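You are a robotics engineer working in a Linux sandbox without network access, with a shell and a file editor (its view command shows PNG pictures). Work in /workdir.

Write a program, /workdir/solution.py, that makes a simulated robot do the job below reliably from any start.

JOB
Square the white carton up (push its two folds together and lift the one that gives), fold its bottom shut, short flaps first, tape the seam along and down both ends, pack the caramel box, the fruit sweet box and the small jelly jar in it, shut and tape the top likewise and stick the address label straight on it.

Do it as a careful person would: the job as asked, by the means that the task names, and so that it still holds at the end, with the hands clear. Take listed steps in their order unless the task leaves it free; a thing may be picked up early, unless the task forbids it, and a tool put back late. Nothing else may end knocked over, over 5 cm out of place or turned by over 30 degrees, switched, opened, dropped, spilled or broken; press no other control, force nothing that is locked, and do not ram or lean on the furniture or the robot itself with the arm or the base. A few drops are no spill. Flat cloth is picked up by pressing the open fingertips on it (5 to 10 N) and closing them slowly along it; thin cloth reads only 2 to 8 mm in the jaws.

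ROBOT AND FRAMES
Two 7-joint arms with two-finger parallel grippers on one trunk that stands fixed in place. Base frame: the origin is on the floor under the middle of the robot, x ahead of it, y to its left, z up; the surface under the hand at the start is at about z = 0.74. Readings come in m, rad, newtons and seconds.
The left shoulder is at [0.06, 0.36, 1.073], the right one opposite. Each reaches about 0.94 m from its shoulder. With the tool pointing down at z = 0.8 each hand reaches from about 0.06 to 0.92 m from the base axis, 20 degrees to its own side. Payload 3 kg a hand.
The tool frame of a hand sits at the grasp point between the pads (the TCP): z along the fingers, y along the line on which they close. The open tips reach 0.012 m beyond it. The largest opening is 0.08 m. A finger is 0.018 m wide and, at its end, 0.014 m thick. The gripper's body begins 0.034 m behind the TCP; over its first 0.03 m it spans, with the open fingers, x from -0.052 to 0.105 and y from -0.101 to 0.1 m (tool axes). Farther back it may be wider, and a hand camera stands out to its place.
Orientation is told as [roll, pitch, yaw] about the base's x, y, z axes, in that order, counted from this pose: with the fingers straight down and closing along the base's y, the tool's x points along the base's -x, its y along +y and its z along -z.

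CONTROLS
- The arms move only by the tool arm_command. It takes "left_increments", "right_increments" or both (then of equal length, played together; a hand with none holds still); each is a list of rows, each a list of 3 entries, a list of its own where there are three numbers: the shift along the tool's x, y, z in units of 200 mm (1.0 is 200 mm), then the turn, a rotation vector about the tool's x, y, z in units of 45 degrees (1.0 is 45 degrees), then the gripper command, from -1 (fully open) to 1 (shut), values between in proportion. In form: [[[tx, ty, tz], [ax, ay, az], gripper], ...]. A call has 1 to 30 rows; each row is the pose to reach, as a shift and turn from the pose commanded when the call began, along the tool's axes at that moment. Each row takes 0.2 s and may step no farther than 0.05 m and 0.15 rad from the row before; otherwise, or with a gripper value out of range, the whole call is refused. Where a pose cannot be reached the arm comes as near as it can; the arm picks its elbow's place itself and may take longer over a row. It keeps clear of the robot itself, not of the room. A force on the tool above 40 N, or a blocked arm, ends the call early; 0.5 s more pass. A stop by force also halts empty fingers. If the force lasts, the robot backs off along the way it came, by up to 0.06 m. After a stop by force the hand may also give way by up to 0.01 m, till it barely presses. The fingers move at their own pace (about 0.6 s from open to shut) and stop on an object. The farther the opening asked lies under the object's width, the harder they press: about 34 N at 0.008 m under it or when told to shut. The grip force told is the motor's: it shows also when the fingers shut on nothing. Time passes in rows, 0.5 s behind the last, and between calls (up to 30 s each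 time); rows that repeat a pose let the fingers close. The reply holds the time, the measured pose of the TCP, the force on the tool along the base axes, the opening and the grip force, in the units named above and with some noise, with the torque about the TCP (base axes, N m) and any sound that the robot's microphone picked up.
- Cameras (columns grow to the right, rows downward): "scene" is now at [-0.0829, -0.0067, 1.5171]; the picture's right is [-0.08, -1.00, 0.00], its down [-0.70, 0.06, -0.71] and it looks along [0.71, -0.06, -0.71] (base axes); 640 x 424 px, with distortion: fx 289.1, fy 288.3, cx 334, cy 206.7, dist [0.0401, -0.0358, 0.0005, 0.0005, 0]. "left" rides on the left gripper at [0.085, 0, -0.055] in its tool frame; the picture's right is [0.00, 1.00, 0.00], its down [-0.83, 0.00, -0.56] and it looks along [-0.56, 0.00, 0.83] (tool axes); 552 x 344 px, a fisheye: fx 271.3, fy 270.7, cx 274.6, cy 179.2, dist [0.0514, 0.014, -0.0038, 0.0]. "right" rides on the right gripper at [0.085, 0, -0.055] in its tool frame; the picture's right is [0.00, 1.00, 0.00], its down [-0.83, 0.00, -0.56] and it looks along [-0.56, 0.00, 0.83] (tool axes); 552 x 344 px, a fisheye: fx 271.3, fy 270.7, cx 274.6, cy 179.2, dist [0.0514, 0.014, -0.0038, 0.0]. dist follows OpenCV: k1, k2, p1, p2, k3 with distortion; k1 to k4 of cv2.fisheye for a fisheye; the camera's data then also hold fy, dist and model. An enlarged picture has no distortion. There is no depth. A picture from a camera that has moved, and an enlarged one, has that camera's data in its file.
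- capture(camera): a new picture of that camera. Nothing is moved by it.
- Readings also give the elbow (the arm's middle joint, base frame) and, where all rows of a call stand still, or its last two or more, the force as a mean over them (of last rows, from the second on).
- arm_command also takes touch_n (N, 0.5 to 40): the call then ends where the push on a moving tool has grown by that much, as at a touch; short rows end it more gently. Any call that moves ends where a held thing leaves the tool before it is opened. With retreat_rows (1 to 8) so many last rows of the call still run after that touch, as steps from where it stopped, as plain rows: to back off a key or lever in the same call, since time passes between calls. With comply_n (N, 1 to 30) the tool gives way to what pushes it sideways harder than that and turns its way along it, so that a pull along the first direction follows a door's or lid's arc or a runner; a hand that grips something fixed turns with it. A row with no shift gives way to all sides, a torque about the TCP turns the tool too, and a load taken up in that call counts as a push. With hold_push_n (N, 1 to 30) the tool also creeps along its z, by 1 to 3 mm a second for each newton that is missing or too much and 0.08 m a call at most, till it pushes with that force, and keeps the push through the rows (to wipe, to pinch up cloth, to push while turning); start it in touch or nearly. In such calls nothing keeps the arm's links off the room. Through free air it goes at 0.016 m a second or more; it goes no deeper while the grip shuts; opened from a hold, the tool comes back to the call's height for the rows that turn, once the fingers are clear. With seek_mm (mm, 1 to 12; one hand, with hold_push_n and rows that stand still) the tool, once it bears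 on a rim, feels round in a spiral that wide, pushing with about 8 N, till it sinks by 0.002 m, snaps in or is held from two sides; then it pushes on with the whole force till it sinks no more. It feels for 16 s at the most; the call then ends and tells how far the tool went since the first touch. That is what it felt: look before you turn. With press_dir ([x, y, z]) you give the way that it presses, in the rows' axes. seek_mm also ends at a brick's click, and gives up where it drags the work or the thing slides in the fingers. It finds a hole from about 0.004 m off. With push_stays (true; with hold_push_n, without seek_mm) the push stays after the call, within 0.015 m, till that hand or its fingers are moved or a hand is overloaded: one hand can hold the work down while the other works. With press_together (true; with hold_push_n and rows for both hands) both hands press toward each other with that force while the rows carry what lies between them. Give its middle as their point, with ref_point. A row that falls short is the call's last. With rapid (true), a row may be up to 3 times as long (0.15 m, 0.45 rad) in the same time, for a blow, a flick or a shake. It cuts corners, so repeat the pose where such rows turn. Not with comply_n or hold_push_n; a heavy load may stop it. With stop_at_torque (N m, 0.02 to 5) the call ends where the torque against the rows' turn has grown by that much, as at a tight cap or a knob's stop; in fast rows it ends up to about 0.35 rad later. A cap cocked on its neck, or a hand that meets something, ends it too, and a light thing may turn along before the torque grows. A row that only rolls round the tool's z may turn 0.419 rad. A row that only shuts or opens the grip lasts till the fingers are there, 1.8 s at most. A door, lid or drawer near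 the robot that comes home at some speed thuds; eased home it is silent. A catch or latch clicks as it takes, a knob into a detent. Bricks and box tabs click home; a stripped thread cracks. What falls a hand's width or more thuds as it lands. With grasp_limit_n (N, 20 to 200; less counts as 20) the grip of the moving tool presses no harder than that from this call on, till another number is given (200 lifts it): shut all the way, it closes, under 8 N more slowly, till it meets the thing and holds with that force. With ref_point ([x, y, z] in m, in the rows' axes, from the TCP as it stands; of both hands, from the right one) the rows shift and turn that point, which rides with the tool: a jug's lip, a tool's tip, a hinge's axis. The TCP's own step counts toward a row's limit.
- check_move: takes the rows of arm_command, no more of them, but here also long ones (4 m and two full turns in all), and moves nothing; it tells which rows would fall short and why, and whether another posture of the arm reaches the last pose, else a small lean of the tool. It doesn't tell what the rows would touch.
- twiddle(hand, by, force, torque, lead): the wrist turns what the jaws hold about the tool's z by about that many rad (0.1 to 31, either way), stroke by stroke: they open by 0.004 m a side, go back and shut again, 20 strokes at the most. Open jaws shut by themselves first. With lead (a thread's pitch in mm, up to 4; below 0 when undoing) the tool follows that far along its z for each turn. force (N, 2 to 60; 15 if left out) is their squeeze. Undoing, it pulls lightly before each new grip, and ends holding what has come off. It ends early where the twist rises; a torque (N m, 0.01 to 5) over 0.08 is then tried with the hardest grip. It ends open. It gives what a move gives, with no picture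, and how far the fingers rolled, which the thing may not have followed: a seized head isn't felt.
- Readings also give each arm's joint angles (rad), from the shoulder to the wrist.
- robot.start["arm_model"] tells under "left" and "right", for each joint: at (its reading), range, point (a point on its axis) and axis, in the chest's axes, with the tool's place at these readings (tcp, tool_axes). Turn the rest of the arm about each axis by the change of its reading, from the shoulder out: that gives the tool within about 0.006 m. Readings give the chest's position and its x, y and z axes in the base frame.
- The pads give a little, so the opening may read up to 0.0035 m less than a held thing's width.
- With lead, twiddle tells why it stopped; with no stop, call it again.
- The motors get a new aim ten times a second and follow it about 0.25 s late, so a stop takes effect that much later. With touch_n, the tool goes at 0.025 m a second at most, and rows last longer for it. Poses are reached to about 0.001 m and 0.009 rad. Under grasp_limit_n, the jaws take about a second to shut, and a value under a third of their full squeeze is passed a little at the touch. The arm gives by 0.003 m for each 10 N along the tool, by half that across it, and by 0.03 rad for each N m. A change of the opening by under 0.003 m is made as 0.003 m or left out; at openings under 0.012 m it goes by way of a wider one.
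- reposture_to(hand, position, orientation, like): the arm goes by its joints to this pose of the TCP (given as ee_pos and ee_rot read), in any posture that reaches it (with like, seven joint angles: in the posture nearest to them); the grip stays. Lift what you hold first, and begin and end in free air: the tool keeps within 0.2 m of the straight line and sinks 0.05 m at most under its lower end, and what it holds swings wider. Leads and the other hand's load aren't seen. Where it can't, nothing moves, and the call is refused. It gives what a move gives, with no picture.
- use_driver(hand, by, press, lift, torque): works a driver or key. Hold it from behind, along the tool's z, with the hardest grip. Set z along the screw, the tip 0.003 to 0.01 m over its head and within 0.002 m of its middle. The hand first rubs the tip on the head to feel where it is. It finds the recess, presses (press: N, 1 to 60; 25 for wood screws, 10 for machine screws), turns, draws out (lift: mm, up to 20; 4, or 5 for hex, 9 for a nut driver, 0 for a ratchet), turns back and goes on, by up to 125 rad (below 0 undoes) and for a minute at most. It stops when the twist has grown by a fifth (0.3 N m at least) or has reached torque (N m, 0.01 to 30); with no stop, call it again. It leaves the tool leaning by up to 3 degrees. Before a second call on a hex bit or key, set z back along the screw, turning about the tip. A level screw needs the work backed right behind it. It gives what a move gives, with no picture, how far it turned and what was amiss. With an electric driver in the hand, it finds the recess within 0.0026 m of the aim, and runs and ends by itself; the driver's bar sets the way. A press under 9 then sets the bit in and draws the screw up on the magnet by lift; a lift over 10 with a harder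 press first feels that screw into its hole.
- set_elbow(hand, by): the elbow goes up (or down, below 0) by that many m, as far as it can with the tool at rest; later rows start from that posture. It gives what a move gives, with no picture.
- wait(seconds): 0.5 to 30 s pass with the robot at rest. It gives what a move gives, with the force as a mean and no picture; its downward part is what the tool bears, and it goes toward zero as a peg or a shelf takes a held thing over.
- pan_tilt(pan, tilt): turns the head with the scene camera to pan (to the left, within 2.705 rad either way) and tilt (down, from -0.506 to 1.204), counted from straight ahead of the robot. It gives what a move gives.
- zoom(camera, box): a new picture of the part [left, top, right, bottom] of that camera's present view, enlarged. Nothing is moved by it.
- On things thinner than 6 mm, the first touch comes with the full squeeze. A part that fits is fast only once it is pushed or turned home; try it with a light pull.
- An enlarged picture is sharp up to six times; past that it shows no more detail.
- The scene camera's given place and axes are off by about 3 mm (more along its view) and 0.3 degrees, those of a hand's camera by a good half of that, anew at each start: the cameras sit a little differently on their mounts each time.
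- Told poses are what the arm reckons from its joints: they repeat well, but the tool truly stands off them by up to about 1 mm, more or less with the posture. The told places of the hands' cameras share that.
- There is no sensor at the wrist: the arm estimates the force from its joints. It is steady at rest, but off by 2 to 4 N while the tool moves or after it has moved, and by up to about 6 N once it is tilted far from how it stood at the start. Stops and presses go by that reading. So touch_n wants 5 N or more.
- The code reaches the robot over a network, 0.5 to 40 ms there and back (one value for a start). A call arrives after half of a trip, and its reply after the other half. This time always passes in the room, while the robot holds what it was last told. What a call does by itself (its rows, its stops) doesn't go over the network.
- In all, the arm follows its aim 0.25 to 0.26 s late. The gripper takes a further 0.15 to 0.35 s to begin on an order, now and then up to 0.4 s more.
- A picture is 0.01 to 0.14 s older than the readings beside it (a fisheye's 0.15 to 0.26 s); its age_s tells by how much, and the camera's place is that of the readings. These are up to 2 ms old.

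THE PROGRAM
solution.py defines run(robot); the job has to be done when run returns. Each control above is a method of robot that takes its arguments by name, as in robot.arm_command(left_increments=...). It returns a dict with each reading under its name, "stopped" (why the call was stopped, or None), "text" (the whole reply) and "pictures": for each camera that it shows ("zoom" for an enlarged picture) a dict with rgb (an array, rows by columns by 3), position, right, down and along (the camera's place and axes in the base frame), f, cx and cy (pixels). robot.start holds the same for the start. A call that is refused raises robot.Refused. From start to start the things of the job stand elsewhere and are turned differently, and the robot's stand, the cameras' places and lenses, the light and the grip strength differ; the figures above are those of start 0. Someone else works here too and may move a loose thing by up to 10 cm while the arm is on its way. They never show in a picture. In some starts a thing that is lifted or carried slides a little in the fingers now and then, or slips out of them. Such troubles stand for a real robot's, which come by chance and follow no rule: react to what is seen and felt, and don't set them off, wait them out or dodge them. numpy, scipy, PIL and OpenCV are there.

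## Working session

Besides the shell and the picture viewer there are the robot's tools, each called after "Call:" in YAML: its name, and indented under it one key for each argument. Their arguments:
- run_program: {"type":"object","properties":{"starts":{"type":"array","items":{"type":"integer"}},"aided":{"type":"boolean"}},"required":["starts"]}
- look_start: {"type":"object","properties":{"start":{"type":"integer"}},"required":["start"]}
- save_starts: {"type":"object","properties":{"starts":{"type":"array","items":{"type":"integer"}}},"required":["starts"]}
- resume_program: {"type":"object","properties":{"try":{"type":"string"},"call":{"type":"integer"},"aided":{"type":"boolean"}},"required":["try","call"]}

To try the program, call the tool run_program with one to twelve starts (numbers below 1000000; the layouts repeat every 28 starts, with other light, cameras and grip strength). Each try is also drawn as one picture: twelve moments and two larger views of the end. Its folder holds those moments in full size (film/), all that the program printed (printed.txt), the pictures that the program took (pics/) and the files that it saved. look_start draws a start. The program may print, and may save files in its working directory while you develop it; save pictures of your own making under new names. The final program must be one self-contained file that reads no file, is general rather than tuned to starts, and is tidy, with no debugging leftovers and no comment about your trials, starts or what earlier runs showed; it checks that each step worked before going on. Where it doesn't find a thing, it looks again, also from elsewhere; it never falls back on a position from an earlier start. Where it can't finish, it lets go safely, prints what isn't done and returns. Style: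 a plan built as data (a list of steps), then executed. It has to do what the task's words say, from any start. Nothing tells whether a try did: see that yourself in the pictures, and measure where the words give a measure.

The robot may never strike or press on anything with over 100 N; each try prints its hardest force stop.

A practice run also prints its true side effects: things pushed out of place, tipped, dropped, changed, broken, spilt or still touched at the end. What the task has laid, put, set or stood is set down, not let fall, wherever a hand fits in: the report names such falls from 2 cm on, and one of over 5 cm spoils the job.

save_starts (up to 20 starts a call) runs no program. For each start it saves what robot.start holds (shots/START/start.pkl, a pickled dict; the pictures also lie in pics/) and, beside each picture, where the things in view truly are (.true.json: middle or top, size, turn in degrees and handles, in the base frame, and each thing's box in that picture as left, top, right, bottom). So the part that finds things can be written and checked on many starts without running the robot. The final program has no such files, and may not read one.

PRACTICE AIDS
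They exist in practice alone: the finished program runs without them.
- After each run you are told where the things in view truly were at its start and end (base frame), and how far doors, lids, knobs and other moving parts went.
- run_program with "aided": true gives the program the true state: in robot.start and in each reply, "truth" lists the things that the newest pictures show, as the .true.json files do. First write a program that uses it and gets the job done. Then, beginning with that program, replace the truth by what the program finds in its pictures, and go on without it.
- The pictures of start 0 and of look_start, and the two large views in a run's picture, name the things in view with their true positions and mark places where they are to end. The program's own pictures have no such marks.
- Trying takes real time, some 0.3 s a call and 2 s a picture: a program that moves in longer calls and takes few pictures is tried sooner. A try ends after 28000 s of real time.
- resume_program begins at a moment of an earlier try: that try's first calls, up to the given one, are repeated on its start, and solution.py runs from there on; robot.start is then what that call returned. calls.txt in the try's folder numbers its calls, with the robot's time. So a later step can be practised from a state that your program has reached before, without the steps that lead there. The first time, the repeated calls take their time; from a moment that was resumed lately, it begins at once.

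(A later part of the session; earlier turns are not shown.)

```bash
cd /workdir && tail -c +29001 src/g_steps.py; cat src/e_paths.py src/d_view.py
```

```text
RTHS[name].grip])
    views = job.sight(['right'])
    rig.park('right')
    rig.approach('left', [packing_path(job.carton, name, job.held['left'][1])], ['carton', 'table'])
    job.check_hold('left')
    job.note_carton(place=job.confirm(views + [rig.view('left')]))
    path = packing_path(job.carton, name, job.held['left'][1])
    rig.move('left', *path[:-1], step=0.005, touch_n=8)
    high = job.lower('left', path[-1], 0.002)
    job.log('lowered', high)
    if high > 0.005 + 0.004 * job.tries:
        rig.move('left', *path[-3::-1], step=0.008)
        raise Failed('the %s catches on something in the carton' % name)
    job.let_go('left', GOODS[name][1] + 0.012)
    now = rig.pose('left')
    rig.move('left', now - now.R[:, 2] * 0.01 + Z * 0.01, step=0.003)
    rig.move('left', now + Z * 0.04, now + Z * 0.24, step=0.01)
    job.log('out', rig.view('left') and '', job.goodslog())


def take_label(job):
    rig = job.rig
    rig.park('left')
    styles = [style for style in PINCHES if any(way.cost < 1.5 for way in rig.ways('right', label_paths(job.carton, style), ['carton']))]
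    index, (over, before, pinch, lifted, away) = job.reach_for('right', 'label', lambda label: [pinch_path(label, style) for style in styles], 0.2)
    job.pinch = styles[index]
    job.log('benches', job.pinch)
    rig.move('right', over, before)
    rig.move('right', pinch, step=0.004, touch_n=8)
    rig.move('right', rig.pose('right') + (lifted.p - pinch.p), step=0.004)
    rig.jaws('right', 0, grasp_limit_n=200)
    job.log('pinched', rig.width('right'), job.labellog())
    rig.move('right', away.jaws(0), step=0.005)
    job.log('drawn', rig.width('right'), job.labellog())
    if rig.width('right') < 0.0003 and job.find('label', [rig.view('right')], around(job.places['label'], 0.02), 0.6):
        raise Failed('the label is still on its feeder')
    rig.load['right'] = [(x, 0, z, 0.03) for x in (-0.015, 0.015) for z in (0.035, 0.08)]


def stick_label(job):
    rig = job.rig
    job.sight(['left'])
    rig.park('left')
    paths = label_paths(job.carton, job.pinch)
    index = rig.approach('right', paths, ['carton'])
    over, *lay, away = paths[index]
    job.log('over', index, job.labellog())
    rig.move('right', over, *lay, step=0.004)
    job.log('laid')
    rig.jaws('right', 0.012)
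    rig.move('right', away.jaws(0.012), step=0.003)
    rig.load['right'] = []


def press_label(job):
    rig, carton = job.rig, job.carton
    rig.park('right')
    paths = [[tip_at(carton.at(along, LABEL_ASIDE, height), axes(-Z, s * carton.u), -Z, 0.03) for along in (-0.038, 0, 0.038) for height in (0.015, 0)]
             for s in (1, -1)]
    path = paths[rig.approach('left', [[path[0] + Z * 0.1, *path] for path in paths], ['carton'])]
    for over, touch in zip(path[::2], path[1::2]):
        rig.move('left', over)
        job.lower('left', touch, 0.004)
        rig.move('left', over)
    job.rise('left', 0.1)


def check_label(job):
    """Looks for the label's edges where it lies on the tape."""
    views, top = job.sight(), job.carton.pose
    outline = Outline(edges([(-0.057, -0.022, 0), (-0.057, -0.038, 0), (0.057, -0.038, 0), (0.057, -0.022, 0)], white_edge, 0.005, False))
    (_, _, askew), share = fit(views, lambda x, y, yaw: outline.moved(top @ Pose((x, y, 0), turn(Z, yaw))),
                               (0, LABEL_ASIDE, 0), vec(0.01, 0.01, 5), 0.014)
    job.log('label', job.stucklog(), askew, share)
    if share < 0.5 or abs(askew) > 6:
        raise Failed('the label does not lie straight on the top')


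def stand_clear(job):
    job.rig.park(*HANDS)


# ---------------------------------------------------------------- paths of the hands

TIP, TIP_HALF, TIP_THICK = 0.012, 0.0088, 0.014
GUN_GRIP = Pose((-0.041, -0.018, 0.029), axes(vec(sin(25), 0, -cos(25)), X), 0.045)
GUN_ROLLER, GUN_HUB = vec(0.141, -0.05, 0.029), vec(0.037, 0.008, 0.054)
GUN_BALLS = [*((0.037 + 0.026 * cos(a), 0.008 + 0.026 * sin(a), 0.029, 0.034) for a in range(0, 360, 72)),
             (0.125, -0.04, 0.029, 0.03), (-0.138, -0.018, 0.029, 0.02), (-0.1, -0.018, 0.029, 0.02)]
ROLLER, TAIL = 0.0125, 0.055    # the roller's radius; how far the tape runs down each end
GUN_TILTS = (110, 60)    # how far the gun points down at the right wall, and to cut
ROLLER_PUSH = (8, 6.5, 5.6)    # how hard the roller presses, in N: less the farther it is to the side of the jaws
PUSH_GIVE, TWIST_GIVE = 0.0004, 2.5    # how far arm and grip yield: m for each N, degrees for each N m
PAD = 0.025    # the length over which the pads bear on the gun's handle
LABEL_ASIDE = 0.042    # how far from the seam the label's middle lies


def leaning(toward, deg, camera):
    """Tool axes with the fingers down and the wrist leaning toward a level direction."""
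    return axes(-Z * cos(deg) - toward * sin(deg), camera)


def tip_at(point, R, way, opening=0.0):
    """The hand whose fingertips, pressing this way, just touch the point."""
    return Pose(point - R @ vec(np.sign(R[:, 0] @ way) * TIP_HALF, 0, TIP), R, opening)


def drag_paths(pose, goal, point, opening=0.06):
    """The open fingertips come down on this point of a thing and take it to the goal."""
    touches = [tip_at(vec(*point), leaning(out, lean, -out), -Z, opening)
               for lean in (0, 25) for a in range(0, 360, 45) for out in [turn(Z, a) @ X]]
    return [[pose @ t + Z * 0.16, pose @ t + Z * 0.003, goal @ t + Z * 0.003, goal @ t + Z * 0.16] for t in touches]


def backstop(flat, angle):
    """The left hand at the left fold of the lying carton, leaning away once that is well open."""
    u = flat.R[:, 0]
    return tip_at(flat.at(FOLDS[0] - 0.026, 0, 0), leaning(-u, 8 if angle < 45 else 25, -u), -Z)


def lifted_fold(flat, angle):
    """The right hand at the right fold, with the short wall raised so far."""
    u = flat.R[:, 0]
    return tip_at(flat.at(LONG + 2 * WIDE * cos(angle), 0, CARD + 2 * WIDE * sin(angle)), leaning(u, 25, -u), -u)


def opening_paths(flat, angle=FLAT):
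    before, aside = lifted_fold(flat, angle) + flat.R[:, 0] * 0.012, backstop(flat, 90) - flat.R[:, 0] * 0.2 + Z * 0.15
    return {'left': [[backstop(flat, angle) + Z * 0.1, *(backstop(flat, a) + Z * 0.006 for a in [angle] + [90] * 9), aside]],
            'right': [[before + Z * 0.1, before + Z * 0.006, *(lifted_fold(flat, a) for a in steps(angle + 6, 134, 8)),
                       lifted_fold(flat, 134) - flat.R[:, 0] * 0.03]]}


def on_tube(flat, angle, toward):
    """The open hand on the upper wall of the lying carton."""
    out = turn(Z, toward) @ flat.R[:, 0]
    return tip_at(flat.at(0.095 + 2 * WIDE * cos(angle), 0, 2 * CARD + 2 * WIDE * sin(angle)), leaning(out, 10, out), -Z, 0.06)


def stand_up_path(flat, angle, goal, hand, slant):
    """Pinches the upper flap of the lying carton and stands the carton at the goal with that flap up."""
    u, w, _ = flat.R.T
    middle = flat.at(WIDE * cos(angle), 0, CARD + WIDE * sin(angle))
    pinch = Pose(flat.at(2 * WIDE * cos(angle), 0.02 - HIGH - FLAP, 1.5 * CARD + 2 * WIDE * sin(angle)),
                 turn(Z, SIDE[hand] * slant) @ axes(w, SIDE[hand] * u), 0.04)
    shift, swing = vec(*goal[:2], TABLE + HIGH + FLAP) - middle, wrap(goal[2] - heading(u))
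    carry = [pinch.jaws(0).turned(turn(Z, swing * k) @ turn(u, -90 * k), middle) + shift * k + Z * (0.085 - 0.05 * k ** 4)
             for k in steps(0, 1, 0.04)]
    return [pinch - w * 0.06, pinch, *carry, carry[-1] - Z * 0.03]


def stand_up_paths(flat, angle, goal, hand):
    return [stand_up_path(flat, angle, goal, hand, slant) for slant in (0, 15, -15)]


def push_paths(carton, goal, out):
    """The open fingertips push on the wall that faces this way, in the carton's axes, till the carton stands at the goal."""
    point = out * vec(LONG + CARD, WIDE + CARD, 0) + Z * max(0.075, carton.height - 0.09)
    styles = [(45, 1, 0), (70, -1, 0), (40, 1, 35), (40, 1, -35)]
    if carton.long == 90 and carton.height < point[2] + 0.04:
        styles[:2] = (0, 1, 0), (0, -1, 0)
    touches = [tip_at(point, turn(out, roll) @ leaning(out, lean, camera * out), -out, 0.08) for lean, camera, roll in styles]
    start, end, off = laid(*carton.place), laid(*goal), out * 0.04 + Z * 0.02
    return [[start @ (touch + off), start @ touch, end @ touch, end @ (touch + off)] for touch in touches]


def on_flap(hinge, out, angle, reach, R, corners):
    """The open hand with these corners of its fingertips on the outside of a flap that is folded so far."""
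    along, normal = Z * cos(angle) - out * sin(angle), out * cos(angle) + Z * sin(angle)
    corners = np.array(corners) @ R.T
    return Pose(hinge + along * (reach - corners.mean(0) @ along) + normal * (CARD / 2 - (corners @ normal).min()), R, 0.08)


def short_flap_path(carton, hand, camera):
    out = SIDE[hand] * carton.u
    R = leaning(out, 10, camera * carton.w)
    inward = -np.sign(R[:, 1] @ out)
    hinge = carton.at(SIDE[hand] * (LONG + CARD / 2), -camera * 0.026, -1.5 * CARD)
    arc = [on_flap(hinge, out, a, np.interp(a, [90, 130, 160], [0.05, 0.042, 0.034]), R,
                   [(0, inward * y, TIP) for y in (0.04, 0.04 + TIP_THICK)]) for a in steps(0, 155, 5)]
    return [arc[0] + out * 0.025] + arc


def short_flap_paths(carton):
    """Both hands have their cameras on the same side, or they would push the carton out of square."""
    return {hand: [short_flap_path(carton, hand, camera) for camera in (1, -1)] for hand in HANDS} | {'alike': True}


def long_flap_path(carton, hand, lean, camera):
    out = -SIDE[hand] * carton.w
    R = leaning(out, lean, camera * out)
    arc = [on_flap(carton.at(0, 0, -CARD / 2) + out * (WIDE + CARD / 2), out, a, 0.047, R, [(x, 0, TIP) for x in (-TIP_HALF, TIP_HALF)])
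           for a in steps(0, 92, 5)]
    return [arc[0] + out * 0.025] + arc


def long_flap_paths(carton):
    return {hand: [long_flap_path(carton, hand, *style) for style in ((0, 1), (15, 1), (30, 1), (45, -1))] for hand in HANDS}


def straddle_path(carton):
    """The open left hand comes down on both long flaps."""
    hold = tip_at(carton.at(-0.08, 0, 0), leaning(-carton.u, 20, -carton.u), -Z, 0.08)
    return [hold + Z * 0.08, hold]


def steady_paths(carton):
    """The left hand comes down on the far edge of the top, beside the gun's way."""
    holds = [tip_at(carton.at(along, 0.068, 0), leaning(out, lean, camera * out), -Z, 0.045)
             for along, toward, lean, camera in ((-0.08, 0, 15, 1), (-0.08, 0, 35, 1), (-0.08, 0, 60, -1), (-0.08, 30, 60, -1),
                                                 (-0.08, 30, 45, 1), (0.04, 0, 15, 1), (0.04, 30, 65, -1))
             for out in [turn(Z, toward) @ carton.w]]
    return [[hold + Z * 0.025, hold] for hold in holds]


def tape_legs(carton, grip, last=18, extra=0.0):
    """The gun hand's way: to the right wall, up it, on to the top, along the seam, down the left wall to the cut, and off.

    At the left wall the gun has the last tilt: the smaller that is, the weaker the grip may be.
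    On the walls the hand presses deeper and deeper, by the extra depth in all, since the jaws yield as it goes.
    """
    def gun(along, height, tilt, facing=None):
        roller, R = carton.at(along, 0, height), axes(-carton.w, carton.u * cos(tilt) - Z * sin(tilt))
        hand = Pose(roller - R @ GUN_ROLLER, R) @ grip.jaws(0)
        if facing is None:
            return hand
        way = -carton.u * cos(facing) - Z * sin(facing)
        lever = np.cross(roller - hand.p, way) @ carton.w
        force = np.interp(abs(lever), (0.07, 0.11, 0.16), ROLLER_PUSH)
        return hand.turned(turn(carton.w, TWIST_GIVE * lever * force), hand.p) + way * PUSH_GIVE * force

    wall, top, middle, (first, cut) = LONG + CARD + ROLLER, ROLLER, min(35, last + 14), GUN_TILTS
    return [[gun(wall + 0.05, 0.02, first), gun(wall + 0.03, -TAIL, first), gun(wall + 0.006, -TAIL, first)],
            [gun(wall, -TAIL, first, 0), gun(wall - extra / 3, -TAIL, first, 0), gun(wall - extra, -0.006, first, 0),
             gun(wall + 0.004, -0.002, first), gun(wall - 0.003, top + 0.002, first), gun(LONG - 0.007, top + 0.002, first)],
            [gun(LONG - 0.007, top, first, 90), gun(0.04, top, first, 90), gun(0.04, top + 0.001, first)],
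            [*(gun(0.04 - 0.13 * k, top, first + (middle - first) * k, 90) for k in steps(0, 1, 0.034)), gun(-LONG - 0.006, top, middle, 90),
             gun(-LONG - 0.008, top + 0.003, middle), gun(-wall - 0.008, 0.009, last), gun(-wall - 0.008, -0.007, last)],
            [gun(-wall, -0.007, last, 180), gun(extra / 3 - wall, -TAIL, last, 180), *(gun(-wall, -TAIL, tilt, 180) for tilt in steps(last, cut, 2))],
            [gun(-wall - 0.035, -TAIL, cut)]]


def flip_keys(carton, out):
    """The middle of the grip on the short wall that faces this way, and gap, rise, slant and roll through a flip."""
    wall = carton.pose.p - Z * (CARD / 2 + HIGH + 0.014) + out * (LONG + CARD)
    up, down = TABLE + 0.18 - wall[2], TABLE + CARD / 2 + HIGH + 0.014 - wall[2]
    return wall, ([(0.025, 0, 18, 0)] + [(0, up * k, 18 * (1 - k), 0) for k in steps(0, 1, 0.125)]
                  + [(0, up, 0, roll) for roll in steps(5, 180, 5)]
                  + [(0, up + (down - up) * k, 25 * k, 180) for k in sin(steps(6, 90, 6))] + [(0.03, down, 25, 180)])


def driver_path(carton, sense):
    """The open left hand, which turns the carton over."""
    wall, keys = flip_keys(carton, -carton.u)
    level = Pose(wall - carton.u * TIP, axes(carton.u, -Z), 0.08)
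    return [level.turned(turn(carton.u, sense * roll), wall).turned(turn(carton.w, slant), wall + Z * TIP_HALF)
            - carton.u * gap + Z * rise for gap, rise, slant, roll in keys]


def pivot_path(carton, swing):
    """The shut right hand, on one corner of whose fingers the carton turns."""
    u = carton.u
    wall, keys = flip_keys(carton, u)
    R = turn(u, swing) @ turn(Z, -8) @ leaning(u, 43, u)
    pivot = tip_at(wall + Z * 0.009, R, -u) + R[:, 1] * np.sign(R[:, 1] @ u) * TIP_THICK
    return [pivot + u * gap + Z * rise for gap, rise, _, _ in keys]


def flip_paths(carton):
    return {'left': [driver_path(carton, sense) for sense in (1, -1)], 'right': [pivot_path(carton, swing) for swing in (0, 20, -20, 35)]}


def goods_grip(name, pitch=0, roll=0, offset=0.0, play=0.02):
    _, width, height = GOODS[name]
    return Pose((offset, 0, height - (0.005 if name == JAR else 0.002)), turn(X, roll) @ turn(Y, pitch) @ DOWN, width + play)


# Where each of the goods goes on the carton's floor, how far it is tilted on the way so that the hand fits in, and its grip.
Berth = namedtuple('Berth', 'place tilt detour grip')
BERTHS = {CARAMEL: Berth((0.028, 0.035, 90), -11, 0, goods_grip(CARAMEL, offset=-0.008)),
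          FRUIT: Berth((-0.032, -0.019, -90), 20, -0.008, goods_grip(FRUIT, offset=0.01)),
          JAR: Berth((0.02, -0.05, -90), -9, 0.008, goods_grip(JAR, pitch=-24))}


def packing_path(carton, name, grip):
    place, tilt, detour, _ = BERTHS[name]
    rest = laid(*carton.place) @ Pose((*place[:2], 2 * CARD), turn(Z, place[2]))
    goal = (rest @ grip.jaws(0)).turned(turn(carton.w, tilt), rest.p + carton.u * np.sign(tilt) * GOODS[name][1] / 2)
    entry, aside = goal + carton.u * detour, -0.012 * rest.R[:, 0]
    return [entry + aside + Z * 0.24, entry + aside + Z * 0.17, entry + Z * 0.15, entry + Z * 0.008, goal + Z * 0.007, goal]


# Ways to pinch the label: the side on which the hand's camera is, and how far the hand is turned in the plane of its pads.
PINCHES = [(side, swivel) for swivel in (0, 30, -30, 50) for side in (1, -1)]


def pinching(slope, style):
    """Tool axes with which the label runs down from the pads at this slope."""
    return axes(vec(cos(slope), 0, -sin(slope)), style[0] * Y) @ turn(Y, style[1])


def pinch_path(label, style):
    """The open fingers go round the free end of the label and lift it; shut, they draw it off the feeder."""
    pinch = label @ Pose((-0.048, 0, 0.077), pinching(35, style), 0.03)
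    return [pinch + label.R @ vec(x, 0, z) for x, z in ((-0.06, 0.11), (-0.04, 0.01), (0, 0), (0.004, 0.016), (-0.06, 0.11))]


def label_path(goal, style):
    """Lays the label, far end first, so that its middle comes to lie at the goal."""
    def down(angle):
        return vec(cos(angle), 0, -sin(angle))

    lay = [goal @ Pose(0.055 * X - 0.038 * (down(far) + down(middle)) - 0.029 * down(near), pinching(near, style))
           for far, middle, near in ((53, 48, 35), (25, 48, 45), (0, 40, 52), (0, 20, 58), (0, 4, 62))]
    return [lay[0] + Z * 0.05, *lay, lay[-1] - goal.R @ (0.05 * down(62) + 0.025 * X)]


def label_paths(carton, style):
    return [label_path(carton.pose @ Pose((0, LABEL_ASIDE, 0), turn(Z, yaw)), style) for yaw in (0, 180)]


# ---------------------------------------------------------------- pictures

class View:
    """A picture with its camera and the balls that cover the robot's own parts."""

    def __init__(self, picture, middles, radii):
        self.data = picture
        self.eye = np.array(picture['position'])
        self.R = np.array([picture['right'], picture['down'], picture['along']])
        self.rgb = np.asarray(picture['rgb'], np.float32)
        outside = norm(middles - self.eye) > radii + 0.01
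        self.middles, self.radii = middles[outside] - self.eye, radii[outside]

    def pixels(self, points):
        local = (points - self.eye) @ self.R.T
        x, y = np.moveaxis(local[..., :2] / np.maximum(local[..., 2:], 1e-3), -1, 0)
        r2 = x * x + y * y + 1e-12
        k = self.data.get('dist')
        if self.data.get('model') == 'fisheye':
            t = np.arctan(np.sqrt(r2))
            x, y = np.array([x, y]) * t * np.polyval([*k[::-1], 1], t * t) / np.sqrt(r2)
        elif k is not None:
            scale = np.polyval([k[4], k[1], k[0], 1], np.minimum(r2, 2.2))
            x, y = (x * scale + 2 * k[2] * x * y + k[3] * (r2 + 2 * x * x),
                    y * scale + 2 * k[3] * x * y + k[2] * (r2 + 2 * y * y))
        return self.data['cx'] + self.data['f'] * x, self.data['cy'] + self.data.get('fy', self.data['f']) * y

    def hidden(self, points):
        rays = (points - self.eye).astype(np.float32)
        far = norm(rays)
        hit = np.zeros(far.shape, bool)
        for middle, radius in zip(self.middles.astype(np.float32), self.radii):
            depth = rays @ middle / far
            hit |= (depth > np.sqrt(middle @ middle - radius ** 2)) & (depth < far)
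        return hit

    def colours(self, points):
        """The colour in which each point shows; not a number outside the picture or behind the robot."""
        x, y = self.pixels(points)
        rgb = np.stack([ndimage.map_coordinates(self.rgb[..., i], [y, x], order=1, cval=np.nan) for i in range(3)], -1)
        rgb[self.hidden(points)] = np.nan
        return rgb


def plane(box, size):
    """A grid of points over the top of a box."""
    a, b = (np.arange(-h, h + size / 2, size) for h in box.half[:2])
    return box.at(0, 0, box.half[2]) + a[:, None, None] * box.R[:, 0] + b[:, None] * box.R[:, 1]


def ramp(value, low, high):
    return np.clip((value - low) / (high - low), 0, 1)


def tint(rgb, a, b):
    """How much stronger one channel is than another."""
    return np.log((rgb[..., a] + 6) / (rgb[..., b] + 6))


# How well the colours inside and outside of an edge suit each kind of edge, from 0 to 1.

def any_edge(inside, outside):
    return ramp(norm(np.log((inside + 10) / (outside + 10))), 0.08, 0.45)


def white_edge(inside, outside):
    return ramp(np.log((inside[..., 2] + 10) / (outside[..., 2] + 10)), 0.05, 0.35) * ramp(tint(inside, 0, 2), 0.5, 0.3)


def yellow_rim(inside, outside):
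    yellow = ramp(tint(outside, 1, 2) - tint(outside, 0, 1), 0.05, 0.3) * ramp(tint(outside, 0, 1) - tint(inside, 0, 1), 0, 0.06)
    return white_edge(inside, outside) * yellow


def green_rim(inside, outside):
    return white_edge(inside, outside) * ramp(tint(outside, 1, 0) - tint(inside, 1, 0), -0.02, 0.08)


def dark_rim(inside, outside):
    return ramp(np.log((inside[..., 0] + 10) / (outside[..., 0] + 10)), 0.2, 0.7) * ramp(tint(outside, 0, 2), 0.25, 0.05)


def red_edge(inside, outside):
    return ramp(tint(inside, 0, 1) - tint(outside, 0, 1), 0.05, 0.3) * ramp(tint(inside, 0, 1), 0.55, 0.8)


def gold_edge(inside, outside):
    gold = ramp(tint(inside, 1, 2) - tint(inside, 0, 1), 0.0, 0.2) * ramp(tint(inside, 0, 1), 0.5, 0.38)
    return any_edge(inside, outside) * np.maximum(gold, ramp(inside[..., 0], 205, 230))


def wood_edge(inside, outside):
    return any_edge(inside, outside) * ramp(tint(inside, 0, 2), 0.1, 0.25)


class Outline:
    """Points on the edges of a thing, each with its way along the edge, its way outward and its kind of edge."""

    def __init__(self, *parts):
        self.points, self.along, self.out, self.kinds = (np.concatenate(column) for column in zip(*parts))

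    def moved(self, pose):
        return Outline((self.points @ pose.R.T + pose.p, self.along @ pose.R.T, self.out @ pose.R.T, self.kinds))

    def outward(self, eye):
        """For each point, the way across the edge and out of the thing as it is seen from the eye."""
        across = unit(np.cross(self.along, self.points - eye))
        return across * np.sign((across * self.out).sum(1, keepdims=True))


class Panels:
    """The outline of white panels, each given by a corner and two sides."""

    def __init__(self, panels):
        self.panels = np.array(panels)
        corner, a, b = self.panels.transpose(1, 0, 2)
        starts, sides = np.vstack([corner, corner + b, corner, corner + a]), np.vstack([a, a, b, b])
        self.points = (starts[:, None] + np.linspace(0.1, 0.9, 8)[:, None] * sides[:, None]).reshape(-1, 3)
        self.along = np.repeat(sides, 8, 0)
        self.kinds = [white_edge] * len(self.points)

    def covers(self, eye, points):
        corner, a, b = self.panels.transpose(1, 0, 2)
        depth, s, t = np.linalg.inv(np.stack([corner - eye, a, b], 2)).transpose(1, 0, 2) @ (points - eye).T
        return ((s > 0) & (s < depth) & (t > 0) & (t < depth)).any(0)[:, None]

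    def outward(self, eye):
        """As for an outline, but nought where a panel lies on both sides of the edge."""
        across = unit(np.cross(self.along, self.points - eye))
        return across * (1.0 * self.covers(eye, self.points - 0.003 * across) - self.covers(eye, self.points + 0.003 * across))


def edges(corners, kind, spacing=0.008, closed=True):
    """Part of an outline: level edges that run anticlockwise."""
    corners = np.array(corners, float)
    points, along = [], []
    for a, b in zip(corners, np.roll(corners, -1, 0)[:None if closed else -1]):
        count = max(1, round(norm(b - a) / spacing))
        points += [a + (b - a) * (i + 0.5) / count for i in range(count)]
        along += [unit(b - a)] * count
    return points, along, np.cross(along, Z), [kind] * len(points)


def oblong(a, b, z, x=0.0, y=0.0):
    return [(x + a, y - b, z), (x + a, y + b, z), (x - a, y + b, z), (x - a, y - b, z)]


def circle(radius, z, x=0.0, y=0.0):
    return [(x + radius * cos(a), y + radius * sin(a), z) for a in range(0, 360, 15)]


def spot(view, outline, area, yaws, cell=0.003, skip=()):
    """The best place (x, y, yaw) for an outline within an area, and how well it suits there."""
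    margin = int(norm(outline.points[:, :2]).max() / cell) + 2
    level = TABLE + outline.points[:, 2].mean()
    grid = plane(Box((*area.c[:2], level), area.R, (*(area.half[:2] + margin * cell), 0)), cell)
    rgb = view.colours(grid)
    for box, level in product(skip, (0, 0.95)):
        height = box.c[2] + level * box.half[2]
        rgb[distance([box], view.eye + (grid - view.eye) * (height - view.eye[2]) / (grid[..., 2:] - view.eye[2])) < 0] = np.nan
    shifted = [cv2.warpAffine(rgb, np.float32([[1, 0, 1.2 * sin(a)], [0, 1, 1.2 * cos(a)]]), rgb.shape[1::-1])
               for a in range(0, 360, 30)]
    suits = {kind: [cv2.blur(cv2.dilate(np.nan_to_num(kind(shifted[k], shifted[k - 6])), np.ones((2, 2))), (2, 2), anchor=(0, 0))
                    for k in range(12)] for kind in set(outline.kinds)}
    rows, columns = np.array(grid.shape[:2]) - 2 * margin
    best = (-1, None)
    for yaw in yaws:
        R = area.R.T @ turn(Z, yaw)
        total = np.zeros((rows, columns), np.float32)
        for point, out, kind in zip(outline.points @ R.T, outline.out @ R.T, outline.kinds):
            i, j = np.round(point[:2] / cell).astype(int) + margin
            total += suits[kind][round(heading(out) / 30)][i:i + rows, j:j + columns]
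        i, j = np.unravel_index(total.argmax(), total.shape)
        if total[i, j] > best[0]:
            best = total[i, j], vec(*grid[i + margin, j + margin, :2], yaw)
    return best[1], best[0] / len(outline.points)


def hunt(view, model, guess):
    """The place (x, y, yaw) near the guess at which a model of panels suits best."""
    shifts = vec(*product(steps(-0.15, 0.15, 0.012), steps(-0.15, 0.15, 0.012), [0]))
    best = (-1, None)
    for yaw in guess[2] + steps(-48, 48, 6):
        panels = model(*guess[:2], yaw, *guess[3:])
        across = 0.008 * panels.outward(view.eye)
        rim = norm(across) > 0
        inside, outside = (view.colours(shifts[:, None] + (panels.points + side * across)[rim]) for side in (-1, 1))
        scores = np.nan_to_num(white_edge(inside, outside), nan=0.3).mean(1)
        if scores.max() > best[0]:
            best = scores.max(), vec(*(guess[:2] + shifts[scores.argmax(), :2]), yaw)
    return best[1]


def fit(views, model, guess, doubt, reach=0.008):
    """The numbers that lay the model's outline on the edges in the views, and the share of it that is found."""
    values = guess = np.array(guess, float)
    for span in (reach, reach / 2, 0.003):
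        outline, marks, seen = model(*values), [], 0
        for view in views:
            across = outline.outward(view.eye)
            pixel = np.median(norm(outline.points - view.eye)) / view.data['f']
            offsets = np.arange(-span - pixel, span + 1.01 * pixel, pixel / 4)
            rgb = view.colours(outline.points[:, None] + offsets[:, None] * across[:, None])
            inside, outside, offsets = rgb[:, :-8], rgb[:, 8:], offsets[4:-4]
            strength = norm(inside - outside)
            shown = np.isfinite(strength).all(1) & (norm(across) > 0)
            suits = np.array([kind(i, o) for kind, i, o in zip(outline.kinds, inside, outside)])
            strength = np.nan_to_num(strength * (ndimage.maximum_filter1d(np.nan_to_num(suits), 7) > 0.15))
            pick = (strength * np.exp(-0.5 * (offsets / span) ** 2)).argmax(1)
            good = shown & (strength.max(1) > 8)
            marks.append((good, (outline.points + offsets[pick, None] * across)[good], across[good]))
            seen += shown.sum()

        def misses(values):
            points = model(*values).points
            return np.hstack([((points[good] - mark) * across).sum(1) / 0.0008 for good, mark, across in marks])

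        values = least_squares(lambda v: np.hstack([misses(v), (v - guess) / doubt]), values, loss='cauchy', x_scale=doubt).x
    return values, (np.abs(misses(values)) < 2.5).sum() / max(seen, 0.4 * len(outline.points))
```

```bash
cd /workdir && cat dev/ed.py dev/mk.sh dev/final.sh dev/dry.sh; cat dev/dbg.py; ls runs | tail -14; ls runs/078_start34
```

```text
def _f(f): return '/workdir/' + (f if '/' in f else 'src/%s.py' % f)
def sub(f,*pairs):
    f=_f(f); s=open(f).read()
    for a,b in zip(pairs[::2],pairs[1::2]):
        assert a in s,(f,a)
        s=s.replace(a,b)
    open(f,'w').write(s)
def cut(f,a,b,new):
    f=_f(f); s=open(f).read(); i=s.index(a); j=s.index(b,i+1) if b else len(s)
    open(f,'w').write(s[:i]+new+s[j:])
#!/bin/bash
# mk.sh LAST [run-prefix step [extra file]] : dev build; resumes before that step of that run
cd /workdir; { cat src/[a-y]*.py dev/dbg.py; echo "_LAST = ${1:-99}"; echo "_LOUD = ${LOUD:-0}"; } > solution.py
if [ -n "$2" ] && [ "$2" != - ]; then python3 - $2 $3 <<'P'
import sys,glob,pickle,base64,zlib
d=glob.glob('runs/%s*'%sys.argv[1])[0]; b=open('%s/state%s.pkl'%(d,sys.argv[2]),'rb').read(); st=pickle.loads(b)
open('solution.py','a').write('_STATE = %r\n'%base64.b64encode(zlib.compress(b)).decode())
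print('resume',d[5:],st['n'],'t',st['t'],[l for l in open(d+'/calls.txt').read().split('\n') if l.startswith('%d '%st['n'])])
P
else echo "_STATE = None" >> solution.py; fi
[ -n "$4" ] && cat $4 >> solution.py; python3 -m py_compile solution.py
#!/bin/bash
# final build: src without the dev log lines
cd /workdir; python3 - <<'P'
import glob,re
s=''.join(open(f).read() for f in sorted(glob.glob('src/*.py')))
s=s.replace("    def log(self, *words):\n        pass\n\n","")
s=re.sub(r"(?m)^ *(job|self)\.log\(.*\n","",s)
open('solution.py','w').write(s)
P
python3 -m py_compile solution.py && wc solution.py; grep -n "log(" solution.py | grep -v np.log
#!/bin/bash
cd /workdir; export OMP_NUM_THREADS=1; echo "$@" | tr ' ' '\n' | xargs -P2 -n1 python3 dev/dry.py 2>&1 | grep -v '^    ' | tail -40 | sort -un | cut -c1-260
# ---- dev helpers
import time as _time, os as _os, pickle as _pk, base64 as _b64, traceback as _tb, zlib as _zl
np.set_printoptions(suppress=True, linewidth=250, precision=4)
_TRIES = 3
def truth(rep): return {t['name']: t for t in rep.get('truth', [])}
def ang(T):
    return ' '.join('%s=%.0f' % (''.join(w[0] for w in t['name'].split()[2:4]), t['now']) for t in sorted(T.values(), key=lambda t: t['name'].split()[::-1]) if 'now' in t and 'flap' in t['name'] and abs(t['now']) > 1.5 and abs(t['now'] - 90.3) > 0.6)
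def ctrue(T):
    th = 90.0
    for n, f in (('left wall', 0), ('right wall', 0), ('back wall', 1)):
        if 'white carton ' + n in T: th = T['white carton ' + n]['now']; th = 180 - th if f else th
    e = vec(cos(th), 0, sin(th)); nr = vec(sin(th), 0, -cos(th))
    mid = {'front': -e * 0.085 - Z * 0.00175, 'back': e * 0.085 + Z * 0.00175, 'right': X * 0.12 + nr * 0.00175, 'left': -X * 0.12 - nr * 0.00175}
    M, P = [], []
    for n, t in T.items():
        wd = n.split()
        if n == 'white carton': M.append(mid['front']); P.append(t['centre'])
        elif wd[-1] == 'wall':
            M.append(mid[wd[2]]); P.append(t['centre'])
            M.append({'right': X * 0.12 - e * 0.085, 'back': X * 0.12 + e * 0.085, 'left': -X * 0.12 + e * 0.085}[wd[2]]); P.append(t['pivot'])
        elif wd[-1] == 'flap':
            M.append(mid[wd[2]] + Y * (0.0495 if wd[2] in ('left', 'right') else 0.053) * (1 if wd[3] == 'top' else -1)); P.append(t['pivot'])
    if len(M) < 4: return None
    M, P = np.array(M), np.array(P)
    R = Rotation.align_vectors(P - P.mean(0), M - M.mean(0))[0].as_matrix()
    return P.mean(0) - R @ M.mean(0), R, th
_NAMES = {'tape gun': 'red tape gun', 'label': 'address label', 'jelly jar': 'small jelly jar'}
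def true_place(T, n):
    if n in ('flat carton', 'tube'):
        c = ctrue(T)
        return None if c is None else vec(*(c[0] - c[1] @ vec(cos(c[2]), 0, sin(c[2])) * 0.085)[:2], heading(c[1][:, 0]))
    if n == 'sight':
        c = ctrue(T); return None if c is None else vec(*c[0][:2], heading(c[1][:, 0]))
    t = T.get(_NAMES.get(n, n))
    return None if t is None or n == 'leaflet' else vec(*t['centre'][:2], t['yaw'] + (90 if n == 'label' else 0))
def perr(x, t, n=''):
    return '' if t is None else 'ERR %.0f,%.0f/%.1f' % (*(1000 * (x[:2] - t[:2])), 0 if 'jar' in n else wrap(x[2] - t[2], 180))
class Spy:
    def __init__(s, r, n=0): s.r = r; s.start = r.start; s.Refused = r.Refused; s.T = truth(r.start); s.now = dict(s.T); s.n = n; s.pics = []; s.last = r.start; s.tag = ''; s.inhand = {}; s.rest = {}; s.job = namedtuple('J', 'held')({})
    def watch(s):
        for n in ('caramel box', 'fruit sweet box', 'small jelly jar', 'red tape gun', 'address label', 'white carton', 'label feeder'):
            t = s.now.get(n)
            if t is None: continue
            hand = [h for h, (m, _) in s.job.held.items() if _NAMES.get(m, m) == n]
            if hand:
                R = Rotation.from_euler('xyz', s.last[hand[0] + '_ee_rot']).as_matrix() @ DOWN
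                loc = 1000 * (np.array(t['centre']) - s.last[hand[0] + '_ee_pos']) @ R
                if n in s.inhand and norm(loc - s.inhand[n]) > (6 if 'tape the' in s.tag else 3): print('  !SLIP #%d' % s.n, n, s.inhand[n].round(), loc.round(), t['yaw'], t.get('tilt')); s.inhand[n] = loc
                s.inhand.setdefault(n, loc); s.rest.pop(n, None)
            else:
                s.inhand.pop(n, None)
                busy = (n == 'white carton' and 'carton' in s.tag) or ('label' in n and 'label' in s.tag)
                if n in s.rest and norm(s.rest[n] - t['centre']) > 0.02 and not busy and abs(t['centre'][2] - s.rest[n][2] - 0.1) > 0.03: print('  !MOVED #%d' % s.n, n, s.rest[n], t['centre'], t['yaw'], t.get('tilt'))
                s.rest[n] = np.array(t['centre'])
    def closest(s):
        q = [np.array(s.last[h + '_joint angles']) for h in HANDS]
        (a, ra), (b, rb) = (body(h, x[None], finger_balls(s.last[h + '_grip_width'])) for h, x in zip(HANDS, q))
        d = norm(a[0][:, None] - b[0][None]) - ra[:, None] - rb
        return [(*map(int, np.unravel_index(k, d.shape)), round(1000 * d.flat[k])) for k in np.argsort(d, None)[:3]], q[0].round(3).tolist(), q[1].round(3).tolist()
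    def __getattr__(s, n):
        def f(**kw):
            try: rep = getattr(s.r, n)(**kw)
            except s.r.Refused as e: print('  REFUSED', n, str(e)[:200]); raise
            s.n += 1
            if truth(rep): s.now = truth(rep)
            if truth(rep) and 'left_ee_pos' in rep: s.last = rep
            if truth(rep): s.watch()
            s.T.update(s.now)
            if 'time' in rep and 'left_joint angles' in rep: s.last = rep
            if n in ('capture', 'zoom'):
                p = dict(list(rep['pictures'].values())[0]); p['rgb'] = cv2.imencode('.jpg', np.asarray(p['rgb'])[..., ::-1], [1, 97, 7, 0x111111])[1]
                s.pics.append(dict(pic=p, cam=kw['camera'], n=s.n, tag=s.tag, T=dict(s.T), q=[s.last[h + '_joint angles'] for h in HANDS], op=[s.last[h + '_grip_width'] for h in HANDS], rep={k: v for k, v in s.last.items() if 'ee_' in k}))
            if rep.get('stopped') and 'as much as was asked' not in rep['stopped']: print('  STOP #%d' % s.n, rep['stopped'][:160])
            if n == 'arm_command':
                note = ' '.join(l for l in rep['text'].split('\n') if l and not any(l.startswith(k) for k in ('time', 'left_', 'right_', 'chest', 'head pan')))
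                if any(k in note for k in ('short', 'reach', 'limit', 'clear', 'blocked', 'left the', 'slid', 'slip')) and not rep.get('stopped'): print('  NOTE #%d' % s.n, note[:170], s.closest())
                s.note = note
            if rep.get('sound'): print('  SOUND #%d' % s.n, rep['sound'])
            if n == 'reposture_to':
                d = np.abs(np.array(rep[kw['hand'] + '_joint angles']) - kw['like']).max()
                if d > 0.25: print('  reposture off by %.2f' % d)
            return rep
        return f
def _freeze(o):
    if isinstance(o, (Box, Pose, Carton)): return ('@', type(o).__name__, _freeze({k: v for k, v in o.__dict__.items() if k != 'at'}))
    if isinstance(o, Layout): return ('@L', list(o))
    if isinstance(o, dict): return {k: _freeze(v) for k, v in o.items()}
    if isinstance(o, (list, tuple)): return type(o)(_freeze(v) for v in o)
    return o
def _thaw(o):
    if isinstance(o, tuple) and len(o) == 2 and isinstance(o[0], str) and o[0] == '@L': return Layout(*o[1])
    if isinstance(o, tuple) and len(o) == 3 and isinstance(o[0], str) and o[0] == '@':
        x = object.__new__(globals()[o[1]]); x.__dict__.update(_thaw(o[2]))
        if o[1] == 'Carton': x = Carton(x.place, BOTTOM_UP if x.pose.p[2] > 0.9 else UPRIGHT, x.short, x.long)
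        return x
    if isinstance(o, dict): return {k: _thaw(v) for k, v in o.items()}
    if isinstance(o, (list, tuple)): return type(o)(_thaw(v) for v in o)
    return o
def _log(job, tag, *a):
    rig = job.rig; spy = rig.robot; T = spy.now
    if tag == 'find': print('  find %s %s %.2f %.2f' % (a[0], np.round(a[1], 3), a[2], a[3]), perr(a[1], true_place(spy.T, a[0]), a[0])); return
    if tag == 'bench': return
    c = ctrue(T); C = job.carton.pose.R if job.carton else np.eye(3)
    out = [' #%d' % spy.n, tag, *[np.round(x, 4) if isinstance(x, (float, np.ndarray)) else x for x in a]]
    if tag in ('sight', 'tube', 'confirm'): out = out[:2] + [a[0][:2].round(3), a[0][2:].round(1), '%.2f' % a[1], perr(a[0], true_place(T, tag.replace('confirm', 'sight')))]
    else: out += ['F', (rig.force('left') @ C).round(0), (rig.force('right') @ C).round(0)]
    if c is not None: out += [ang(T), 'th=%.1f c=%s yaw=%.1f tilt=%.1f' % (c[2], c[0].round(3), heading(c[1][:, 0]), np.degrees(np.arccos(min(1, np.abs(c[1][2]).max()))))]
    print(' '.join(' '.join(map(str, out)).split()))
Job.log = _log
Rig.force = lambda s, h: np.array(s.reading[h + '_ft_force'])
def _gunlog(job):
    rig = job.rig; g = rig.pose('right') @ GUN_GRIP.inverse(); T = rig.robot.now
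    out = 'rol %s w=%.1f' % ((1000 * (job.carton.pose.inverse().at(*g.at(*GUN_ROLLER)))).round(0), 1000 * rig.width('right'))
    out += ' G=%.0f' % rig.reading['right_grasp_force']
    out += ' M=%.2f' % (rig.reading['right_torque'] @ job.carton.w)
    if 'red tape gun' in T: out += ' off %s' % (1000 * (g.inverse().at(*T['red tape gun']['centre']) - Z * 0.029)).round(0)
    return out
Job.gunlog = _gunlog
def _labellog(job):
    t = job.rig.robot.now.get('address label')
    return '' if t is None else '%s yaw %.0f tilt %s' % ((1000 * job.rig.pose('right').inverse().at(*t['centre'])).round(0), wrap(t['yaw'] - heading(job.rig.pose('right').R[:, 0]), 180), t.get('tilt'))
Job.labellog = _labellog
Job.goodslog = lambda job: [(n[0], *(1000 * laid(*job.carton.place).inverse().at(*t['centre'])).round().astype(int).tolist(), t.get('tilt')) for n, t in job.rig.robot.now.items() if 'box' in n or 'jar' in n]
Job.stucklog = lambda job: [((1000 * job.carton.pose.inverse().at(*t['centre'])).round(), round(wrap(t['yaw'] - job.carton.place[2], 90), 1), t.get('tilt')) for n, t in job.rig.robot.now.items() if n == 'address label']
def _layoutlog(job):
    l = job.layout; lying = job.places['flat carton']
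    return ' '.join(map(str, [(l.clear - lying).round(2) if l.aside else '', (l.flat - lying).round(2), l.bench.round(2), (l.berth - l.home)[:2].round(2), (l.parking - l.berth).round(2) if l.aside else '']))
Job.layoutlog = _layoutlog
_play = Rig.play
def _play2(rig, paths, aimed=None, **o):
    if not (aimed and o): return _play(rig, paths, aimed, **o)
    P = paths['right']; job = rig.robot.job
    for i in range(0, len(P), 30):
        r = _play(rig, {'right': P[i:i + 30]}, aimed, **o); aimed = P[i:i + 30][-1]
        job.log('rolled', (1000 * job.carton.pose.inverse().at(*(aimed @ GUN_GRIP.inverse()).at(*GUN_ROLLER))).round()[::2], '%.1f' % (Rotation.from_matrix(rig.pose('right').R @ aimed.R.T).as_rotvec(degrees=True) @ job.carton.w), job.gunlog())
        if r: return r
    return False
Rig.play = _play2
def run(robot):
    global print
    import builtins
    logf = open('log.txt', 'w')
    def print(*a):
        line = ' '.join(map(str, a)); logf.write(line + '\n'); logf.flush()
        if _LOUD or line.split()[0] in ('FAILED', 'END', 'GAVE', 'ERROR'): builtins.print(line[:900 if _LOUD or 'ERROR' in line else 130])
    state = _thaw(_pk.loads(_zl.decompress(_b64.b64decode(_STATE)))) if _STATE else None
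    spy = Spy(robot, state['n'] if state else 0); job = spy.job = Job(spy); i = 0
    if state:
        job.__dict__.update(state['job']); job.rig.__dict__.update(state['rig']); names = [p[0] for p in PLAN]; i = names.index(state['next']) if state['next'] in names else state['i']
    t0 = _time.time(); failures = [0] * len(PLAN)
    if state and job.bench is None and job.carton: job.bench = job.layout.bench
    try:
        while i < min(len(PLAN), _LAST + 1):
            job.tries = max(failures[i:]); step = PLAN[i]; spy.tag = step.what
            print('== %d %s #%d t=%.0f real %.0f' % (i, step.what, spy.n, job.rig.reading['time'], _time.time() - t0))
            try: step.action(job, *step.arguments)
            except (Failed, robot.Refused) as e:
                print('FAILED %d #%d' % (i, spy.n), e, [f.name for f in _tb.extract_tb(e.__traceback__)][2:5])
                failures[i] += 1
                job.back_off()
                if failures[i] >= _TRIES: print('GAVE UP'); job.give_up(); break
                i -= step.back; continue
            i += 1
            st = dict(n=spy.n, t=spy.last['time'], i=i, next=PLAN[i][0] if i < len(PLAN) else None, job={k: v for k, v in job.__dict__.items() if k not in ('rig', 'failures')}, rig={k: job.rig.__dict__[k] for k in ('room', 'load', 'opening')})
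            if not _os.path.exists('state%d.pkl' % i): _pk.dump(_freeze(st), open('state%d.pkl' % i, 'wb'))
        if 'extra' in globals(): extra(job)
        print('END #%d real %.0f' % (spy.n, _time.time() - t0))
    except Exception: print('ERROR', _tb.format_exc()[-700:])
    _pk.dump(spy.pics, open('pics.pkl', 'wb'))
076_start0
077_start23
078_start33
078_start34
078_start37
078_start40
078_start41
078_start42
078_start44
078_start45
078_start46
078_start49
078_start50
078_start51
calls.txt
film
film.png
log.txt
pics
pics.pkl
printed.txt
solution.py
state1.pkl
state10.pkl
state11.pkl
state2.pkl
state3.pkl
state4.pkl
state5.pkl
state6.pkl
state7.pkl
state8.pkl
state9.pkl
```

```bash
cd /workdir && grep -H -E '!SLIP|slipped' runs/0[67]*/log.txt | cut -c1-170 | awk -F/ '{k=$2; c[k]++; if (c[k]<=4) print}' | head -50; cat dev/dry_stubs.py | head -60
```

```text
runs/062_start4/log.txt:  !SLIP #35 caramel box [-8.  5. 39.] [ 4.  3. 35.] 136.0 5
runs/062_start4/log.txt:  !SLIP #229 red tape gun [ 35. -18.  16.] [ 37. -14.  16.] -57.0 90
runs/062_start4/log.txt:  !SLIP #233 red tape gun [ 37. -14.  16.] [ 36. -17.  18.] -64.0 80
runs/062_start7/log.txt:  !SLIP #19 small jelly jar [ 149. -125.   32.] [ 239. -270.   36.] -97.0 0
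runs/062_start7/log.txt:FAILED 2 #27 the jelly jar has slipped out of the hand ['shift_goods', 'put', 'check_hold']
runs/062_start7/log.txt:  !SLIP #328 caramel box [-11.   0.  15.] [-10.  -0.  18.] 35.0 12
runs/062_start7/log.txt:  !SLIP #358 fruit sweet box [-3.  0. 12.] [-3. -0. 16.] 39.0 13
runs/063_start15/log.txt:  !SLIP #53 fruit sweet box [ 26.   0. 113.] [  29. -265.  308.] -163.0 0
runs/063_start15/log.txt:  !SLIP #54 fruit sweet box [  29. -265.  308.] [-167. -465.  402.] -163.0 0
runs/063_start15/log.txt:  !SLIP #55 fruit sweet box [-167. -465.  402.] [-453. -457.  394.] -163.0 0
runs/063_start15/log.txt:  !SLIP #56 fruit sweet box [-453. -457.  394.] [-258. -494.  390.] -163.0 0
runs/063_start4/log.txt:  !SLIP #35 caramel box [-8.  4. 37.] [ 4.  3. 34.] 135.0 6
runs/063_start4/log.txt:  !SLIP #36 caramel box [ 4.  3. 34.] [ 7.  4. 33.] 133.0 5
runs/064_start23/log.txt:  !SLIP #47 fruit sweet box [ -6.  -8. 113.] [-87.  18. 295.] 167.0 0
runs/064_start23/log.txt:  !SLIP #48 fruit sweet box [-87.  18. 295.] [-230.   48.  396.] 167.0 0
runs/064_start4/log.txt:  !SLIP #35 caramel box [-7.  5. 40.] [ 4.  3. 36.] 135.0 5
runs/068_start10/log.txt:  !SLIP #488 red tape gun [ 37. -17.  16.] [108.  -0.  47.] 120.0 89
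runs/068_start10/log.txt:  !SLIP #497 red tape gun [108.  -0.  47.] [ 93. -14.  42.] 120.0 90
runs/068_start10/log.txt:  !SLIP #499 red tape gun [ 93. -14.  42.] [ 87. -17.  39.] 120.0 90
runs/068_start10/log.txt:  !SLIP #509 red tape gun [ 87. -17.  39.] [ 80. -17.  49.] -180.0 32
runs/068_start19/log.txt:  !SLIP #333 caramel box [-9. -1. 15.] [-9.  2. 13.] 34.0 15
runs/068_start19/log.txt:  !SLIP #392 small jelly jar [ 7. -0. 24.] [ 7.  2. 26.] -168.0 5
runs/068_start2/log.txt:  !SLIP #367 caramel box [-9.  0. 15.] [-14.  -0.   9.] -143.0 30
runs/068_start2/log.txt:  !SLIP #370 caramel box [-14.  -0.   9.] [-11.   2.  12.] -142.0 28
runs/068_start2/log.txt:  !SLIP #395 fruit sweet box [-0.  1. 13.] [ 0. -3. 19.] 32.0 0
runs/068_start2/log.txt:  !SLIP #418 small jelly jar [ 8.  1. 22.] [11.  2. 26.] 71.0 5
runs/068_start23/log.txt:  !SLIP #215 red tape gun [ 37. -17.  19.] [ 40. -13.  17.] -59.0 91
runs/068_start23/log.txt:  !SLIP #244 red tape gun [ 40. -13.  17.] [ 39. -19.  20.] 118.0 92
runs/068_start23/log.txt:  !SLIP #249 red tape gun [ 39. -19.  20.] [ 38. -25.  19.] 124.0 90
runs/068_start23/log.txt:  !SLIP #257 red tape gun [ 38. -25.  19.] [ 44. -17.  20.] 122.0 90
runs/068_start4/log.txt:  !SLIP #34 caramel box [-8.  5. 39.] [ 4.  3. 35.] 136.0 5
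runs/068_start4/log.txt:  !SLIP #238 red tape gun [ 35. -17.  16.] [ 38. -15.  17.] -55.0 89
runs/068_start4/log.txt:  !SLIP #514 red tape gun [ 36. -17.  16.] [ 37. -14.  17.] -56.0 90
runs/068_start4/log.txt:  !SLIP #515 red tape gun [ 37. -14.  17.] [ 37. -18.  17.] 37.0 104
runs/069_start1/log.txt:  !SLIP #361 fruit sweet box [ 6.  0. 13.] [ 6. -3. 18.] 34.0 3
runs/069_start1/log.txt:  !SLIP #385 small jelly jar [ 7. -1. 22.] [ 7.  1. 27.] -42.0 5
runs/069_start10/log.txt:  !SLIP #321 fruit sweet box [ 5.  1. 13.] [ 6. -1. 15.] -144.0 20
runs/069_start10/log.txt:  !SLIP #346 small jelly jar [ 7.  1. 23.] [ 8.  1. 26.] -47.0 6
runs/069_start15/log.txt:  !SLIP #328 fruit sweet box [ 9.  1. 14.] [10. -1. 18.] 31.0 11
runs/069_start15/log.txt:  !SLIP #353 small jelly jar [ 9.  1. 21.] [11.  1. 25.] 163.0 4
runs/069_start15/log.txt:  !SLIP #457 red tape gun [ 35. -17.  17.] [  3. -72. 140.] -73.0 0
runs/069_start15/log.txt:  !SLIP #458 red tape gun [  3. -72. 140.] [-344. -136.   70.] -73.0 0
runs/069_start2/log.txt:  !SLIP #100 red tape gun [ 38. -18.  17.] [24. -4. 65.] 15.0 0
runs/069_start20/log.txt:  !SLIP #304 fruit sweet box [ 7.  0. 13.] [ 6. -1. 17.] 109.0 16
runs/069_start20/log.txt:  !SLIP #317 fruit sweet box [ 6. -1. 17.] [ 6. -2. 22.] 33.0 7
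runs/069_start20/log.txt:  !SLIP #331 small jelly jar [ 7. -0. 23.] [ 9. -1. 27.] -152.0 3
runs/069_start23/log.txt:  !SLIP #301 red tape gun [ 37. -17.  19.] [ 35. -18.  22.] 3.0 3
runs/069_start23/log.txt:  !SLIP #303 red tape gun [ 35. -18.  22.] [ 37. -18.  19.] 3.0 0
runs/069_start23/log.txt:  !SLIP #365 red tape gun [ 35. -18.  18.] [ 38. -16.  17.] -59.0 90
runs/069_start5/log.txt:  !SLIP #84 red tape gun [ 36. -18.  19.] [ 39. -18.  16.] 10.0 0
SKIP = []
def taped(view, carton, line): return np.array([len(line) > 12])
def bear(job, aimed, pose, way, face): job.rig.play({'right': between([aimed, pose])}, aimed); return pose, 0
```

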